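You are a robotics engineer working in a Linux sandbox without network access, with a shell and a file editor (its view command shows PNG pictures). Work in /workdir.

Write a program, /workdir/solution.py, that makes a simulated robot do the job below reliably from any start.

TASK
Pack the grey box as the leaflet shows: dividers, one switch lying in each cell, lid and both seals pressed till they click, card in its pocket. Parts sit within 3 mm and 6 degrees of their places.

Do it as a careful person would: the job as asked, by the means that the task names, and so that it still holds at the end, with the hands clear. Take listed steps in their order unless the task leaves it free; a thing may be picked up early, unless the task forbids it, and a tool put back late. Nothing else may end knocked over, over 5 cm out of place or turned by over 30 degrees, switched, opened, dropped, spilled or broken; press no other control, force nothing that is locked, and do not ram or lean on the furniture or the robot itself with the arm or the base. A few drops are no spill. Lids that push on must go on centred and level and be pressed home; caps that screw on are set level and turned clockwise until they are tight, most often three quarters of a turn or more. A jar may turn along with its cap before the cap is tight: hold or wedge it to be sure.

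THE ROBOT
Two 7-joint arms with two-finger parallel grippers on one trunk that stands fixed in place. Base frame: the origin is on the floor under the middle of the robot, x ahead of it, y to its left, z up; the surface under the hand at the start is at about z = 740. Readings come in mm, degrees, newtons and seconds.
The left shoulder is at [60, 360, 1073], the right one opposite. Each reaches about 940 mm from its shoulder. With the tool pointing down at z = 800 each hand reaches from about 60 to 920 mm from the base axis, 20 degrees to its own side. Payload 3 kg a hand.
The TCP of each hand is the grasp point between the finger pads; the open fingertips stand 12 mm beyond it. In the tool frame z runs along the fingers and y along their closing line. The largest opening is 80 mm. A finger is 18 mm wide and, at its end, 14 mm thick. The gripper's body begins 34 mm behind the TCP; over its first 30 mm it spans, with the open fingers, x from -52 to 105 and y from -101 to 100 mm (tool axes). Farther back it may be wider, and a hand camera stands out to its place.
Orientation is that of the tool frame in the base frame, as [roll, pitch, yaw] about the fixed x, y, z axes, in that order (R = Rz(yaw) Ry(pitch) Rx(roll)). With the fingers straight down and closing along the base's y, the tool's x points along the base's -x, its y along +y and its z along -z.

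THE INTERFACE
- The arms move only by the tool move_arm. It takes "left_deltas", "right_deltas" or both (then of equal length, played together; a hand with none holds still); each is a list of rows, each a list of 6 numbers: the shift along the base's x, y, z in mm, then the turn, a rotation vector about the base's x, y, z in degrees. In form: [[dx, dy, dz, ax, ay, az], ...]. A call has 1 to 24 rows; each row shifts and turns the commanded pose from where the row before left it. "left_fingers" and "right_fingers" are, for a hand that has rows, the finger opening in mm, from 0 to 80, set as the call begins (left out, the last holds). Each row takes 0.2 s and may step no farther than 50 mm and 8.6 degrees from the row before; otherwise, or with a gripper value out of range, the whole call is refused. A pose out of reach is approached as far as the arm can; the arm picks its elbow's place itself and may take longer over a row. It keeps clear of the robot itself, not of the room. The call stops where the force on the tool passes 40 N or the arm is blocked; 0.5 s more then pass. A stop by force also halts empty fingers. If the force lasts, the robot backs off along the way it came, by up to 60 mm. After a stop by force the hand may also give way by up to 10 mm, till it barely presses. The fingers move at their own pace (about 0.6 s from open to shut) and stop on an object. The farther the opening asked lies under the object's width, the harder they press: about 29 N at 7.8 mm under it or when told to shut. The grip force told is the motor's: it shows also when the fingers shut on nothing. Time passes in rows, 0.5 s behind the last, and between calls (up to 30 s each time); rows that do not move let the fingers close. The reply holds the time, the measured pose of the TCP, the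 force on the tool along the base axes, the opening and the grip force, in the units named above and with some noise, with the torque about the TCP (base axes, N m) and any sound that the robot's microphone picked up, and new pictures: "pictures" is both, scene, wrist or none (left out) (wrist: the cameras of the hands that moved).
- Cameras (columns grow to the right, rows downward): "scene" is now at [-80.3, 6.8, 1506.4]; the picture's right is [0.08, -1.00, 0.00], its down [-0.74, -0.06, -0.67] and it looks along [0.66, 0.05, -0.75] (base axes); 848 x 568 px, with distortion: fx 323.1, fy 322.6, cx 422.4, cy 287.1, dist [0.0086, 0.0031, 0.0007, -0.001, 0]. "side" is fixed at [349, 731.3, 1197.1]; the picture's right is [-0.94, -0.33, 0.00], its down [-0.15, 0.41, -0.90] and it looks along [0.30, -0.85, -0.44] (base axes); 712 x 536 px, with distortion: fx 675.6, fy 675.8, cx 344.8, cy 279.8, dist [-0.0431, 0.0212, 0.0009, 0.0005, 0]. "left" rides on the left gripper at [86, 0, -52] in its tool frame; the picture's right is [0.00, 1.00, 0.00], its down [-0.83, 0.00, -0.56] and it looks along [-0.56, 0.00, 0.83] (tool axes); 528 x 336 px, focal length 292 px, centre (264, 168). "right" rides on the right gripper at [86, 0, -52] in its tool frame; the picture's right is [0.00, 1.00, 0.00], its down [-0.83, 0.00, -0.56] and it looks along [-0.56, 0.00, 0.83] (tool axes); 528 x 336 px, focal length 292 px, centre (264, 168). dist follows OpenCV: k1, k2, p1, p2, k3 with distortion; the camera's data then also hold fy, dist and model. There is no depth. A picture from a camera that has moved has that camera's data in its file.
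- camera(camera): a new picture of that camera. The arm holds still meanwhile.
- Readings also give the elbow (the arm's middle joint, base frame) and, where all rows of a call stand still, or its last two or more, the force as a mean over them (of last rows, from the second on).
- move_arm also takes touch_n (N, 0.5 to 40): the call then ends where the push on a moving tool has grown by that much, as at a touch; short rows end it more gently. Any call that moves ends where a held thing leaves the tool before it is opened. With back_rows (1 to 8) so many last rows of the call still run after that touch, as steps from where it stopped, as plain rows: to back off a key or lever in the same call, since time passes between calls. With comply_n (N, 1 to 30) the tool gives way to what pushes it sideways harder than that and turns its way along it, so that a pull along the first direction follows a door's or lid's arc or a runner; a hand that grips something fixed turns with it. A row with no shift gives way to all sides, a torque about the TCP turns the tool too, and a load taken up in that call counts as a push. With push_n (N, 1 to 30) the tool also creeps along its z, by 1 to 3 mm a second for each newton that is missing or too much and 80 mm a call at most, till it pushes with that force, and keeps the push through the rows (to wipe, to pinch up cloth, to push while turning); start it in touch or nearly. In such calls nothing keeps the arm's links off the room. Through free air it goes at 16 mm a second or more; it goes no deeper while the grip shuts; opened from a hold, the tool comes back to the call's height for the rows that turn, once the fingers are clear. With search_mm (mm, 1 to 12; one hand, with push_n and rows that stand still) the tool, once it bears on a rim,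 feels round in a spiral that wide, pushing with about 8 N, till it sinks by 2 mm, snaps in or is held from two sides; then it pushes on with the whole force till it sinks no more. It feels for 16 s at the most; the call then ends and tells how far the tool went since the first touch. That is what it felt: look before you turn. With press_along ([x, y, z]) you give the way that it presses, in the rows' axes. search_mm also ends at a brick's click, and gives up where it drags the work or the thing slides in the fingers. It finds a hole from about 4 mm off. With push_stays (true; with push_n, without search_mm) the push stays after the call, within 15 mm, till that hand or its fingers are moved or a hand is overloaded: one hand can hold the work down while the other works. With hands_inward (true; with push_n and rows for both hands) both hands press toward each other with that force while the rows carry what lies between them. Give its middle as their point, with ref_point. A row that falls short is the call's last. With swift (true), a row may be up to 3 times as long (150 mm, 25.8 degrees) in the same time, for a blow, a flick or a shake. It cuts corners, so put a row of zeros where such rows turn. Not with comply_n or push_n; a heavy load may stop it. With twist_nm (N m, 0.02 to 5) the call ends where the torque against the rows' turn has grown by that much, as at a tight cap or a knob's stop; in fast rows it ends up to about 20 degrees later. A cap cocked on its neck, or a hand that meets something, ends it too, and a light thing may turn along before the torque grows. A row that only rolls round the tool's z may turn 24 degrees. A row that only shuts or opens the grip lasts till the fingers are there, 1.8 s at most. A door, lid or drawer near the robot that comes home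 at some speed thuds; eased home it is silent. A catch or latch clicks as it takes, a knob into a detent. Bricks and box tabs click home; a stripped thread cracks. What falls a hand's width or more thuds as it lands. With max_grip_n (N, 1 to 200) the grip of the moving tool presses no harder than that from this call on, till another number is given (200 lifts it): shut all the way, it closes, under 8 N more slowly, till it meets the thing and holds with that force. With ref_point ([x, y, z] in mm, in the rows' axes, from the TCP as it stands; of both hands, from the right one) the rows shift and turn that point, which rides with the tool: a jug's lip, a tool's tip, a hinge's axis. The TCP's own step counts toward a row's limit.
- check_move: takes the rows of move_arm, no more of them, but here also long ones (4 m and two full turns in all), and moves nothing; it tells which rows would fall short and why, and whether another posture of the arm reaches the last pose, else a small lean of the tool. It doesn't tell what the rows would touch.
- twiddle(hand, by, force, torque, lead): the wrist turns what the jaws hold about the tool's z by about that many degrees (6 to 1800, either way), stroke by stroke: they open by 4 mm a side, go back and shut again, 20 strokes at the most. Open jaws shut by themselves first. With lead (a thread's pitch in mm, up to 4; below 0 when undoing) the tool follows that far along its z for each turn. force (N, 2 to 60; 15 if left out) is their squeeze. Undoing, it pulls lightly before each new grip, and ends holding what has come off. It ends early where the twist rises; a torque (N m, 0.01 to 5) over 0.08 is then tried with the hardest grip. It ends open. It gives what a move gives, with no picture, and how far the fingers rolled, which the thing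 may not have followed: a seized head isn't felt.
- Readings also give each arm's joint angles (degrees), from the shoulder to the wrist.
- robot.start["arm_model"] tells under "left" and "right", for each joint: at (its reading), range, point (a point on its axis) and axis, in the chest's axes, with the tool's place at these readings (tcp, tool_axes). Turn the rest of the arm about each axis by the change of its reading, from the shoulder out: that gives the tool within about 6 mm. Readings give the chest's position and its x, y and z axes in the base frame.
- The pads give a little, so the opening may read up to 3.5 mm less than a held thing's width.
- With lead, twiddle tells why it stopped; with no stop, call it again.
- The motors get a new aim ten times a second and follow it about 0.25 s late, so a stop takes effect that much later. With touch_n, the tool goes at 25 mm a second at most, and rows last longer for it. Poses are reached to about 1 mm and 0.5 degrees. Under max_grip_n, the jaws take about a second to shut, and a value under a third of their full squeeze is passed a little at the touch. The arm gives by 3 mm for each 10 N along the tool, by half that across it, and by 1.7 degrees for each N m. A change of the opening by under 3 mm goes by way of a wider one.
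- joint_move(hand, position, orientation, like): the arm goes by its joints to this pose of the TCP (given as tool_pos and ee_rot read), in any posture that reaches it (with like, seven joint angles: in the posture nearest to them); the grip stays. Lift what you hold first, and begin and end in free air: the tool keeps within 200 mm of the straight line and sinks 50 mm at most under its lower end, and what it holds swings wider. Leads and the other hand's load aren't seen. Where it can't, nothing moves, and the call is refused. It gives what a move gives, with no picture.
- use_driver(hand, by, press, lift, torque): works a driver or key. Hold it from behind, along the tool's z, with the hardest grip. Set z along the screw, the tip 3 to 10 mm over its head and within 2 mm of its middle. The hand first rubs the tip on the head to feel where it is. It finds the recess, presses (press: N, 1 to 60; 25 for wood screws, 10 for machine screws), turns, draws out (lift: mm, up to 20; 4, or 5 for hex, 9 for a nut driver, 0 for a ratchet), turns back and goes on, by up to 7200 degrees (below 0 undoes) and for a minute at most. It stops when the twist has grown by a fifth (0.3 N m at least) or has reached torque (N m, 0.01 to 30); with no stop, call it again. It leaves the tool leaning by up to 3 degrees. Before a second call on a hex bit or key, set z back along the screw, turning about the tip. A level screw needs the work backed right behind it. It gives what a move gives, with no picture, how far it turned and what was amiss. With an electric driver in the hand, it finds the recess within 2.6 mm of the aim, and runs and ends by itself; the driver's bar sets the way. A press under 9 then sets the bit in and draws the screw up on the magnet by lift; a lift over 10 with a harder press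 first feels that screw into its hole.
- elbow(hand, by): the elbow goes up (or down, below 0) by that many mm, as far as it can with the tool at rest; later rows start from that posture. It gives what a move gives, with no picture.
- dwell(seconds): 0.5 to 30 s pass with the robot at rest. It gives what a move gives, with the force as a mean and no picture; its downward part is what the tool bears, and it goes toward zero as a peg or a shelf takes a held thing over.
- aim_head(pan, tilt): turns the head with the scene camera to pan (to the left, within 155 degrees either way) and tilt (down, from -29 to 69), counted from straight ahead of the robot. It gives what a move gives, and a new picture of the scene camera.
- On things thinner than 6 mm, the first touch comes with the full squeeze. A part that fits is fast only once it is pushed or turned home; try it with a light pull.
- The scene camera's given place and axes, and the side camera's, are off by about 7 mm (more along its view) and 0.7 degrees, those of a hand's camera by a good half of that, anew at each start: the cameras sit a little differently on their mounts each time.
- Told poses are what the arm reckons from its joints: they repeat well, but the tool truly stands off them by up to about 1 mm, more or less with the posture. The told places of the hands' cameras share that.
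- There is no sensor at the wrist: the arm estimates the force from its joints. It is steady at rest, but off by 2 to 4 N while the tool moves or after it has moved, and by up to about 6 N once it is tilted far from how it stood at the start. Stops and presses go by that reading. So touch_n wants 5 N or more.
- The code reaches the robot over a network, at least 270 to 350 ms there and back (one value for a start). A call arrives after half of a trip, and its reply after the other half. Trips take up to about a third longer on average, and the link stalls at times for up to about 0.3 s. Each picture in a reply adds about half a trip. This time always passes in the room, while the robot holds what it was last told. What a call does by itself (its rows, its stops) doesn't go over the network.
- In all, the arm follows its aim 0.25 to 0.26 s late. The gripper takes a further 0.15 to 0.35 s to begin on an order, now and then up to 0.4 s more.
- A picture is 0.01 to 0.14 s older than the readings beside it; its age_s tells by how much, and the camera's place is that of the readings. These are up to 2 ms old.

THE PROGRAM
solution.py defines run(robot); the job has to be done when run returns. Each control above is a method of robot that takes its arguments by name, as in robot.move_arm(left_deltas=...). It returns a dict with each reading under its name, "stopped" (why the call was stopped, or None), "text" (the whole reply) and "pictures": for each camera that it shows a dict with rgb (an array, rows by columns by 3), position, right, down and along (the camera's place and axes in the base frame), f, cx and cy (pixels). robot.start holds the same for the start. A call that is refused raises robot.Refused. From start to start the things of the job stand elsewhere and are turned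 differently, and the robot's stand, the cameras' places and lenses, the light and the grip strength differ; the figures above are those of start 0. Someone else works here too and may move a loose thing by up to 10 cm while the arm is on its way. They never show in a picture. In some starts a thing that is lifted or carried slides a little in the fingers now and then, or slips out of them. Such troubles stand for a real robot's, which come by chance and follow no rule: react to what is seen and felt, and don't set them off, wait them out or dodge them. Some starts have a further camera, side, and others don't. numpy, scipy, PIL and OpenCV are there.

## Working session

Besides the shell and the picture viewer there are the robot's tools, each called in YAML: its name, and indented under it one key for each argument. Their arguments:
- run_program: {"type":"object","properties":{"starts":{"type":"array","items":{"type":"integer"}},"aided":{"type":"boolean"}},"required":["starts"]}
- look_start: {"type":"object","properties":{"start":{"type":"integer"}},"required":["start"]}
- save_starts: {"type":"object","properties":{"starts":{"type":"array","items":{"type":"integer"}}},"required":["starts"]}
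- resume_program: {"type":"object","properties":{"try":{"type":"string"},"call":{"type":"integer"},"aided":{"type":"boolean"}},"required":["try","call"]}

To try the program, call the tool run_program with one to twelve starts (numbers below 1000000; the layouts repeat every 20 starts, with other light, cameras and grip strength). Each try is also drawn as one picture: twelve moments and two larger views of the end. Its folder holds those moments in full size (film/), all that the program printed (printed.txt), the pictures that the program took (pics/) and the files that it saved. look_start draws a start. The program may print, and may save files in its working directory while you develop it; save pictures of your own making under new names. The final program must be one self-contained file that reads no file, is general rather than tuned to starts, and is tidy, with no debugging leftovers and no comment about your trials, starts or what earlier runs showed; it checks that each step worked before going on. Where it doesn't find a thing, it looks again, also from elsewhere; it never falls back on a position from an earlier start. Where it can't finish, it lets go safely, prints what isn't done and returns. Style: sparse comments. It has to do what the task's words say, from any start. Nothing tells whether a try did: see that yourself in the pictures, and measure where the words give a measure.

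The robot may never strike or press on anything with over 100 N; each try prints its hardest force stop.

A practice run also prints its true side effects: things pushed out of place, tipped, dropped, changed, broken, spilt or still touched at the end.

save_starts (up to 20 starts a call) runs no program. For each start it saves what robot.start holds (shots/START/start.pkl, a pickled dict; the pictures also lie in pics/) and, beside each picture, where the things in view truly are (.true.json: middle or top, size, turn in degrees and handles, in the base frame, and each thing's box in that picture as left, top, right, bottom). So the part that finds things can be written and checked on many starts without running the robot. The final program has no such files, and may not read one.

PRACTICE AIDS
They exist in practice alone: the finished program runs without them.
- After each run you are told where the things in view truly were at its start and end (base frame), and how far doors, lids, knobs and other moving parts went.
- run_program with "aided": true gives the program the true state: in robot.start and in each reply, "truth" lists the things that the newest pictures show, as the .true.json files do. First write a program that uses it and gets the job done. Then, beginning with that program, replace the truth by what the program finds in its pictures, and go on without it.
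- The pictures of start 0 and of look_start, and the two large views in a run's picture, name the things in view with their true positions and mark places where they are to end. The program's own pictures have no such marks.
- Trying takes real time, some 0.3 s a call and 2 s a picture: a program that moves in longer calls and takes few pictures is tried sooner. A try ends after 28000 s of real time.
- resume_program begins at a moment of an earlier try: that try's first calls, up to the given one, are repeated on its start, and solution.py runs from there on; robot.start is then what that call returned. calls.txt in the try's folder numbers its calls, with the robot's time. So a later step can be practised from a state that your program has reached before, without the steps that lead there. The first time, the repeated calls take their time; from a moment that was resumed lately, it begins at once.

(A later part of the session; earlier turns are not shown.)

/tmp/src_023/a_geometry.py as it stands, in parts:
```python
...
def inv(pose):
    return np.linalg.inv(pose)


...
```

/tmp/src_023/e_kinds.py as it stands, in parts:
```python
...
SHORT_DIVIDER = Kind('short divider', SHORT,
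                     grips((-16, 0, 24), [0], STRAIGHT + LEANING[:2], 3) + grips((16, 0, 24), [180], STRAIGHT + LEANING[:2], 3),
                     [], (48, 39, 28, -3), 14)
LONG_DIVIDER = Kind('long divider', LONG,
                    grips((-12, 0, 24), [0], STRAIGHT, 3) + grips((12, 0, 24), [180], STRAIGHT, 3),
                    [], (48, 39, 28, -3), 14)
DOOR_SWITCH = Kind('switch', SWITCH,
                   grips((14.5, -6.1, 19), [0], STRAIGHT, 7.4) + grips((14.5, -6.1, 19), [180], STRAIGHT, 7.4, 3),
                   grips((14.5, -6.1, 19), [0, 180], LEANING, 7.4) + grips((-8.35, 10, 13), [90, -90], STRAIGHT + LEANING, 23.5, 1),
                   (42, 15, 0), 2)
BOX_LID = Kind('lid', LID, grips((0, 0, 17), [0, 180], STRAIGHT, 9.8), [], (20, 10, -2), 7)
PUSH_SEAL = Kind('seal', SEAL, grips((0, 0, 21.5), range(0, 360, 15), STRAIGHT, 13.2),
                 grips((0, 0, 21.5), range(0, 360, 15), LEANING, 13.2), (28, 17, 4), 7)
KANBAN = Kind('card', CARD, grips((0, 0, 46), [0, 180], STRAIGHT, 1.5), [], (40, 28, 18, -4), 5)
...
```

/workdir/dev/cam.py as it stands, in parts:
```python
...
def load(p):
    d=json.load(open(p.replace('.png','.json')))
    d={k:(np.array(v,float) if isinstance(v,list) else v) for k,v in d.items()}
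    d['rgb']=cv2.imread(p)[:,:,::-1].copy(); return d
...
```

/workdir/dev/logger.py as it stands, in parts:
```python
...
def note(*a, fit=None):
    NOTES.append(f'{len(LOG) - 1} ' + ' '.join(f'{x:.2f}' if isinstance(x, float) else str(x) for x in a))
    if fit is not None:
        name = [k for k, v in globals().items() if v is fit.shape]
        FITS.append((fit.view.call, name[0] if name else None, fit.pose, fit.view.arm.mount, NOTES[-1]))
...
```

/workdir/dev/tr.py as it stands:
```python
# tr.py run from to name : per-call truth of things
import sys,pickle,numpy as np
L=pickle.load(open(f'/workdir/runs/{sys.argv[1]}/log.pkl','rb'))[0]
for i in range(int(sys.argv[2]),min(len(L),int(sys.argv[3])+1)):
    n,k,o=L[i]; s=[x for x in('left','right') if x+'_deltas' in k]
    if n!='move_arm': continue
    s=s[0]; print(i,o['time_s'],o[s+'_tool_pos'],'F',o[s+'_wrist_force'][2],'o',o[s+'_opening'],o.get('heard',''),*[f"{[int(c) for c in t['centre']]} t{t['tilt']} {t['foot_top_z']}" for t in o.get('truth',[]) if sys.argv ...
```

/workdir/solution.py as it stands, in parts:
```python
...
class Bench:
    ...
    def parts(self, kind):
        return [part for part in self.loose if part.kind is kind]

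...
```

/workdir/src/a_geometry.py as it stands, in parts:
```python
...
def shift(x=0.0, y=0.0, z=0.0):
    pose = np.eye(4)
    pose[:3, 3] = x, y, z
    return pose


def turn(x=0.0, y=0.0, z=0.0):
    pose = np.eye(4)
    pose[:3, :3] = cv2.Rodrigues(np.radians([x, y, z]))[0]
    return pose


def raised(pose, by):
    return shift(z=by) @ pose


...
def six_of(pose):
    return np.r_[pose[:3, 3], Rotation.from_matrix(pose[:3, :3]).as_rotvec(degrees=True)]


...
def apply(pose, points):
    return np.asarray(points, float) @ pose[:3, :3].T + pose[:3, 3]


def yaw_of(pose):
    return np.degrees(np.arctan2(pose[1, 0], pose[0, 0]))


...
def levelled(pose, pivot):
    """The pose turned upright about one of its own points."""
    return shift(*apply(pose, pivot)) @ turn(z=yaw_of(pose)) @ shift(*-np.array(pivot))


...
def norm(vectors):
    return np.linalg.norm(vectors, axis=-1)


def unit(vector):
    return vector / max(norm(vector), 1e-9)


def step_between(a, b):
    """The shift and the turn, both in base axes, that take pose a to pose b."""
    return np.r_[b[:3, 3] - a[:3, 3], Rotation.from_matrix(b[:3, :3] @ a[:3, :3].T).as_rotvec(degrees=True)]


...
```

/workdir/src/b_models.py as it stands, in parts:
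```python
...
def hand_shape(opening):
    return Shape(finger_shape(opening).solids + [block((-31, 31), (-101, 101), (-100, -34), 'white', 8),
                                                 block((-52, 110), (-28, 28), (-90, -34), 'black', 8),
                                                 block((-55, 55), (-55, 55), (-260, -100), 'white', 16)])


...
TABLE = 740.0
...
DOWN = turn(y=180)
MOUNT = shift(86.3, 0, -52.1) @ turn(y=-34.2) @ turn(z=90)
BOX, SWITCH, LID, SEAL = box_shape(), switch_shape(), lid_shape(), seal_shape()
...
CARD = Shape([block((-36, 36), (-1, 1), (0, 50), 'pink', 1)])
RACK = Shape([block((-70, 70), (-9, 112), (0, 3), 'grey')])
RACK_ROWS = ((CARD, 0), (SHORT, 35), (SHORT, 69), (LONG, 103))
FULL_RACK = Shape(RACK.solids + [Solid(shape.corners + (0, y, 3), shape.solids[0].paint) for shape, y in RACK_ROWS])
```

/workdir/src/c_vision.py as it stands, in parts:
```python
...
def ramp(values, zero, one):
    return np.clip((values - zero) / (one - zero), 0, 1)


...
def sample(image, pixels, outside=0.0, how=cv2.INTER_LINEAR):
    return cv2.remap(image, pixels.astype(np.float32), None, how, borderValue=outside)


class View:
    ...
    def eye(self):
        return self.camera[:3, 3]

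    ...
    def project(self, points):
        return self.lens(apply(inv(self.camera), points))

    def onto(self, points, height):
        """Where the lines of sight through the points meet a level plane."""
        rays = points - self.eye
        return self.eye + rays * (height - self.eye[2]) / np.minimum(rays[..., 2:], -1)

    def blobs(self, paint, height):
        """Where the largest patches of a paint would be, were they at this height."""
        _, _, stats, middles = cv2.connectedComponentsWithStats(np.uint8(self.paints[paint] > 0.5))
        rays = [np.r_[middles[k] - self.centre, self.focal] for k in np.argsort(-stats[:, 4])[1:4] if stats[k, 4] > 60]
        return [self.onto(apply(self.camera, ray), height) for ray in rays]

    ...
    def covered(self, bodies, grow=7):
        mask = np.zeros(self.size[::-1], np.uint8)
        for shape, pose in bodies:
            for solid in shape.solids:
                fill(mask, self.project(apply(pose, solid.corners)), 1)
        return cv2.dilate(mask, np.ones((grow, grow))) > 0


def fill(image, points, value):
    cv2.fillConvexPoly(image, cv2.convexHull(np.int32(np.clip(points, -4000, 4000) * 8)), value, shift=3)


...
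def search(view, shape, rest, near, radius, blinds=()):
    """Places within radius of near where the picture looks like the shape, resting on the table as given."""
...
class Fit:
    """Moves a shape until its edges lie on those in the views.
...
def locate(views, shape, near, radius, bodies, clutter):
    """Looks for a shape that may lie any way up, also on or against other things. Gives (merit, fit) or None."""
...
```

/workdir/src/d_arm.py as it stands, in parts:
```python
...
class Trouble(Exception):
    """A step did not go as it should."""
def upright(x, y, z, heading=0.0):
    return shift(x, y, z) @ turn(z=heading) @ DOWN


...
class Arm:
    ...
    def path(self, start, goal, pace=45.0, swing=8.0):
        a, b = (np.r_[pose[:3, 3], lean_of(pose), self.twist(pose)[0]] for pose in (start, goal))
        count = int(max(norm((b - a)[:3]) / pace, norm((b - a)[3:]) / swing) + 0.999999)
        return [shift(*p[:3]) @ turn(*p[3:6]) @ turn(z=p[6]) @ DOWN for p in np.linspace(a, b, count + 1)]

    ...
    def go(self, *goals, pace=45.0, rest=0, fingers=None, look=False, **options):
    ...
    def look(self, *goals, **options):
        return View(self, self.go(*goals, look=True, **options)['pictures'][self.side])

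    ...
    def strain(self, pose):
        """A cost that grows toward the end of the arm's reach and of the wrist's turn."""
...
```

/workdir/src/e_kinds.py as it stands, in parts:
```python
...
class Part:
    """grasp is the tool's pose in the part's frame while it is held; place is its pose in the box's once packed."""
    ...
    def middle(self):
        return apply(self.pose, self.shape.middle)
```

```bash
cd /workdir/dev && python3 tr.py 023_start1 220 225 lid; for i in 2 5 7; do n=$(grep "DONE lid" ../runs/023_start$i/notes.txt | cut -d' ' -f1); python3 tr.py 023_start$i $((n-7)) $((n-2)) lid; done; grep -h -B1 "press \[.*796\.\|press \[.*79[0-9]\." ../runs/023_start*/notes.txt | grep gap
```

```text
220 469.1 [642.5, -81.6, 807.1] F -0.1 o 9.6  [643, -80, 797] t0 [784.0, 810.0]
221 470.8 [642.8, -81.1, 797.8] F -0.5 o 9.6  [643, -80, 788] t0 [775.0, 800.0]
222 472.6 [643.3, -81.1, 796.6] F 23.2 o 9.6 snap [643, -80, 786] t0 [774.0, 799.0]
223 473.6 [643.4, -81.0, 796.6] F 23.0 o 9.6  [643, -80, 786] t0 [774.0, 799.0]
224 476.8 [643.4, -81.1, 796.6] F -0.3 o 17.4  [643, -80, 786] t0 [774.0, 799.0]
225 478.1 [642.2, -80.9, 798.4] F -0.8 o 17.4  [643, -80, 786] t0 [774.0, 799.0]
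194 420.9 [573.3, -97.0, 806.5] F 1.3 o 9.7  [573, -98, 797] t1 [783.0, 811.0]
195 422.7 [573.9, -97.0, 796.9] F 1.6 o 9.7  [574, -98, 788] t0 [775.0, 800.0]
196 424.5 [574.3, -96.7, 796.6] F 24.0 o 9.7  [574, -97, 787] t0 [774.0, 800.0]
197 425.5 [574.4, -96.7, 796.5] F 23.9 o 9.7  [574, -98, 787] t0 [774.0, 800.0]
198 427.9 [574.3, -96.6, 796.7] F 5.3 o 18.2  [575, -98, 787] t0 [775.0, 800.0]
199 429.1 [573.9, -97.9, 801.0] F 0.0 o 17.6 snap [575, -98, 788] t0 [775.0, 800.0]
269 575.0 [667.9, 44.9, 806.9] F 1.8 o 9.6  [668, 45, 797] t0 [784.0, 809.0]
270 576.7 [668.5, 44.6, 801.3] F 0.2 o 9.6  [668, 45, 791] t2 [776.0, 807.0]
271 578.7 [668.1, 44.1, 797.2] F 24.0 o 9.6  [668, 44, 787] t0 [774.0, 800.0]
272 579.8 [668.2, 44.0, 797.2] F 24.0 o 9.6  [668, 44, 787] t0 [774.0, 800.0]
273 582.4 [668.1, 44.1, 797.5] F 0.7 o 17.6 snap [668, 44, 788] t0 [775.0, 800.0]
274 583.8 [668.0, 45.0, 799.0] F -0.4 o 17.6  [668, 44, 788] t0 [775.0, 800.0]
187 408.6 [570.4, -44.9, 806.5] F -0.4 o 9.6  [570, -45, 796] t0 [783.0, 809.0]
188 410.2 [570.0, -45.3, 801.1] F 0.1 o 9.6  [570, -45, 791] t2 [776.0, 806.0]
189 412.2 [570.7, -45.8, 800.4] F 23.8 o 9.6  [571, -46, 790] t2 [774.0, 806.0]
190 413.4 [570.9, -45.8, 800.4] F 23.9 o 9.6  [571, -46, 790] t2 [774.0, 806.0]
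191 416.1 [571.2, -45.6, 800.8] F -0.3 o 17.4  [571, -46, 791] t2 [776.0, 806.0]
192 417.3 [569.5, -45.9, 802.7] F -0.9 o 17.4  [568, -46, 788] t0 [775.0, 800.0]
195    gap 0.78
270    gap 4.47
```

```bash
cd /workdir && cat > src/f_bench.py <<'EOF'


# ---------------------------------------------------------------- what lies where

@cache
def hand_points(opening=0):
    """Points on the gripper's body, the camera and, given their opening, the fingers."""
    underside = [(x, y, -34) for x in range(-48, 105, 12) for y in range(-96, 97, 12) if min(abs(x), abs(y)) < 28]
    points = np.vstack([hand_shape(opening).point, underside])
    return points if opening else points[points[:, 2] < -30]


class Bench:
    """The box, the parts and the free table, as the hands' cameras have seen them."""

    CORNER, SIZE = np.array([100, -620]), np.array([1000, 1240])
    UNSEEN, HIDDEN, TAKEN, FREE = range(4)

    def __init__(self, arms):
        self.arms, self.parts = arms, []
        self.box, self.shell, self.rack = None, BOX, None
        self.ground = np.float32(np.dstack(np.meshgrid(*map(np.arange, self.SIZE))) + self.CORNER)
        self.sights = np.zeros(self.ground.shape[:2], np.uint8)

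    def loose(self, kind):
        return [part for part in self.parts if part.kind is kind and not part.slot]

    def bodies(self, but=None):
        known = [(part.shape, self.box @ part.place if part.slot else part.pose) for part in self.parts
                 if part is not but and not (part.slot and part.kind is BOX_LID)]
        if self.box is not None and but is not self.shell:
            known.append((self.shell, self.box))
        return known + [(RACK, self.rack)] * (self.rack is not None)

    def other(self, arm):
        return self.arms[arm is self.arms[0]]

    def route(self, arm, goal, height=90):
        """The lowest way to the goal on which the hand and its load keep well above everything."""
        crowding, points = self.crowding(arm.load), hand_points(80)
        if arm.load:
            points = np.vstack([hand_points(arm.load.width), apply(inv(arm.load.grasp), arm.load.kind.footprint)])
        for level in np.arange(height, max(320, height + 1), 25):
            way = arm.way(goal, level)
            if all(crowding(apply(raised(pose, -10), points)) < 1 for pose in arm.path(*way[:2], 20)):
                break
        return way

    def park(self, arm):
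        place = upright(360, 480 * arm.sign, TABLE + 270)
        if norm(step_between(arm.aim, place)) > 5:
            arm.go(*arm.way(place, 260))

    def use(self, arm):
        self.park(self.other(arm))

    def overlook(self, arm, x, y, height=300, heading=0.0):
        """A picture from above that has the given point of the table near its middle."""
        self.use(arm)
        pose = shift(x, y, TABLE + height - 52) @ turn(z=heading * arm.sign) @ shift(86 - 0.55 * height) @ DOWN
        crowding = self.crowding(arm.load)
        for _ in range(40):
            if arm.strain(pose) + crowding(apply(pose, hand_points(80))) < 8:
                break
            out = (pose[:3, 3] - arm.shoulder)[:2]
            pose = shift(*unit(out) * 15 * np.sign(400 - norm(out))) @ pose
        return arm.look(*self.route(arm, pose, height - 52), fingers=None if arm.load else 80)

    def circle(self, x, y):
        """Three pictures of a place from different sides."""
        arm = self.arms[int(y < 0)]
        return [self.overlook(arm, x, y, 190, heading) for heading in (0, -75, -150)]

    def spot(self, view, shape, near, radius, blinds):
        """The fits of all upright things of this shape that the view shows, best first."""
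        found = []
        spread = (shape.radius / 20 + 1,) * 2 + (shape.radius / 25, 0.5, 0.5, 4)
        for score, pose in search(view, shape, np.eye(4), near, radius, blinds):
            if score > 0.35:
                ways = (pose, pose @ turn(z=180)) if shape is self.shell else (pose,)
                fit = max((Fit([view], shape, way, spread, blinds) for way in ways), key=lambda f: f.evidence)
                found.append((fit.support + score / 2, fit))
        return [fit for merit, fit in sorted(found, key=lambda entry: -entry[0]) if merit > 1.08]

    def find_box(self, arm):
        for x, y in ((610, -50), (520, -50), (720, -50), (600, 150), (600, -250)):
            view = self.overlook(arm, x, y, 380)
            fits = self.spot(view, self.shell, (x, y), 300, [(arm.load.shape, arm.load.pose)] if arm.load else [])
            if fits:
                self.box = shift(*view.onto(fits[0].pose[:3, 3], TABLE)) @ turn(z=yaw_of(fits[0].pose))
                return
        raise Trouble('the box was not found')

    def calibrate(self, arm):
        self.use(arm)
        views, fits = [], []
        for heading, height in ((0, 120), (-75, 140), (-150, 130), (-110, 120), (-35, 140), (40, 130)):
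            pose = upright(*self.box[:2, 3], TABLE + height, heading * arm.sign)
            while arm.strain(pose) > 9 and pose[0, 3] > 400:
                pose = shift(-10, 5 * arm.sign) @ pose
            views.append(arm.look(*arm.way(pose, 120), fingers=80))
            rough = Fit(views[-1:], BOX, self.box, (9, 9, 7, 0.4, 0.4, 1.5))
            fits.append(Fit(views[-1:], BOX, rough.pose, (3, 3, 3, 0.5, 0.5, 0.5)))
            note('calib', fits[-1].support, six_of(fits[-1].pose), fit=fits[-1])  # dev
            if fits[-1].support < 0.65:
                views, fits = [], []
                self.find_box(arm)
            if len(fits) == 3:
                self.box = calibrate(arm, views, fits)
                note('mount', six_of(inv(MOUNT) @ arm.mount), six_of(self.box))  # dev
                return views
        raise Trouble('the box could not be measured')

    def survey(self):
        self.find_box(self.arms[1])
        views = []
        for arm in self.arms[::-1]:
            views += self.calibrate(arm)
            x, y = self.box[:2, 3] + (0, 20 + 160 * arm.sign)
            views += [self.overlook(arm, x + ahead, y) for ahead in (110, -30, -170)]
        self.find_rack(views)
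        for view in views:
            for kind in (BOX_LID, DOOR_SWITCH, PUSH_SEAL):
                self.discover(view, kind)
        for view in views:
            self.chart(view)

    def discover(self, view, kind):
        """Adds the upright parts of this kind that the view shows and that are not yet known."""
        for fit in self.spot(view, kind.shape, *view.field, self.bodies()):
            part = Part(kind, fit.pose)
            if all(norm(part.middle - other.middle) > kind.shape.radius for other in self.loose(kind)):
                note('found', kind.name, fit.support, six_of(fit.pose), fit=fit)  # dev
                self.parts.append(part)

    def find_rack(self, views):
        """The dividers stand in a row behind the card."""
        fits = []
        for view in views:
            for near in view.blobs('pink', TABLE + 30):
                for _, pose in search(view, CARD, shift(z=3), near, 25)[:1]:
                    fits += [Fit([view], FULL_RACK, raised(pose, -3) @ turn(z=yaw), (4, 4, 1, 0.5, 0.5, 4), self.bodies())
                             for yaw in (0, 180)]
        best = max(fits, key=lambda fit: fit.evidence, default=None)
        note('rack', [(round(f.support, 2), f.count) for f in fits])  # dev
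        if best and best.support > 0.6:
            self.rack = shift(*best.pose[:2, 3], TABLE) @ turn(z=yaw_of(best.pose))
            kinds = {kind.shape: kind for kind in (KANBAN, SHORT_DIVIDER, LONG_DIVIDER)}
            self.parts += [Part(kinds[shape], self.rack @ shift(0, behind, 3)) for shape, behind in RACK_ROWS]

    def seek(self, kind, near):
        """Looks for one more part of this kind, first near the given point and then all over the table."""
        count = len(self.parts)
        places = self.box[:2, 3] + np.array(list(itertools.product((-160, 20), (-300, -100, 100, 300))))
        for place in [near[:2], *places[np.argsort(norm(places - near[:2]))]]:
            views = self.circle(*place)
            if norm(place - self.box[:2, 3]) < 130 and not self.track_box(views):
                self.find_box(views[0].arm)
                self.track_box(views)
            if kind.racked and self.rack is None:
                self.find_rack(views)
            found = len(self.parts) == count and locate(views, kind.shape, place, 110 + kind.shape.radius,
                                                        self.bodies(), self.cluttered)
            if found and found[0] > 0.85:
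                note('located', kind.name, found[0], six_of(found[1].pose), fit=found[1])  # dev
                self.parts.append(Part(kind, kind.tidied(found[1].pose, self.box)))
            for view in views:
                if len(self.parts) == count:
                    self.discover(view, kind)
            if len(self.parts) > count:
                return
        raise Trouble(f'a {kind.name} is missing')

    def chart(self, view):
        """Notes where the view shows bare table, the yellow tape included."""
        pixels = view.project(np.insert(self.ground, 2, TABLE, axis=2))
        shown = ~view.covered([view.fingers])
        shown, known, blue, yellow = (sample(np.uint8(mask & shown), pixels, how=cv2.INTER_NEAREST) for mask in (
            shown, view.covered(self.bodies()), view.paints['blue'] > 0.5, view.paints['yellow'] > 0.5))
        tape = yellow & ~known & cv2.morphologyEx(blue | known, cv2.MORPH_CLOSE, np.ones((25, 25)))
        free = cv2.morphologyEx(blue | tape, cv2.MORPH_CLOSE, np.ones((9, 9)))
        sights = np.select([free > 0, known > 0, shown > 0], [self.FREE, self.HIDDEN, self.TAKEN], self.UNSEEN)
        self.sights = np.maximum(self.sights, np.uint8(sights))

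    def cells(self, points):
        column, row = np.moveaxis(np.int32(np.clip(points[..., :2] - self.CORNER + 0.5, 0, self.SIZE - 1)), -1, 0)
        return row, column

    def cluttered(self, points):
        return cv2.morphologyEx(np.uint8(self.sights == self.TAKEN), cv2.MORPH_OPEN, np.ones((9, 9)))[self.cells(points)] > 0

    def heights(self, but=None):
        """A map of how high things stand. What is not known or free is clutter, or at the back a sloping leaflet."""
        heights = np.zeros_like(self.sights)
        if self.sights.any():
            x, y = self.ground[..., 0], self.ground[:, 0, 1]
            foot = np.max(x * cv2.morphologyEx(np.uint8(self.sights == self.FREE), cv2.MORPH_OPEN, np.ones((13, 13))), axis=1)
            foot = np.maximum(foot, np.median(foot[abs(y - self.box[1, 3]) < 150]) - 50)[:, None]
            clutter = ((self.sights == self.UNSEEN) | (self.sights == self.TAKEN)) & (x < foot - 2)
            heights = np.uint8(np.maximum(np.clip(1.75 * (x - foot), 0, 255), 45 * clutter))
        solids = [apply(pose, solid.corners) for shape, pose in self.bodies(but) for solid in shape.solids]
        for corners in sorted(solids, key=lambda c: c[:, 2].max()):
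            fill(heights, corners[:, :2] - self.CORNER, corners[:, 2].max() - TABLE)
        return heights

    def crowding(self, but=None):
        """Gives a function that tells as a cost how near some points come to the things on the table."""
        heights = self.heights(but)
        layers = np.dstack([cv2.dilate(heights, cv2.getStructuringElement(cv2.MORPH_ELLIPSE, (size, size)))
                            for size in (1, 3, 5, 9, 17)])

        def cost(points):
            depths = np.max(layers[self.cells(points)] + (TABLE - points[:, 2:]), axis=0)
            return ramp(depths, -1.5, 0) @ (40, 6, 4, 3, 1) + max(depths[0], 0)

        return cost

    def clearings(self, part):
        """Points near the box where there may be room to set the part down."""
        room = cv2.distanceTransform(np.uint8(self.heights(part) == 0), cv2.DIST_L2, 5)
        points = self.ground[::25, ::25][room[::25, ::25] > part.kind.footprint[:, 1].max() + 18]
        return points[np.argsort(norm(points - self.box[:2, 3] + (80, 0)))[:80]]

    def track(self, views, part, tilt=0.3):
        """Measures a part anew; tells whether it is still about where it was."""
        pose = self.box @ part.place if part.slot else part.pose
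        fit = Fit(views, part.shape, pose, (4, 4, 0.6, tilt, tilt, 3), self.bodies(part))
        note('track', part.kind.name, fit.support, fit.count, fit.x, fit=fit)  # dev
        part.pose = fit.pose if fit.support > 0.62 else pose
        return fit.support > 0.62

    def track_box(self, views):
        fit = Fit(views, self.shell, self.box, (3, 3, 1, 0.15, 0.15, 1.5), self.bodies(self.shell))
        note('box', fit.support, fit.count, fit.x, fit=fit)  # dev
        if fit.support > 0.55:
            self.box = levelled(fit.pose, (0, 0, 40))
        return fit.support > 0.55
EOF
```

```text
(no output)
```

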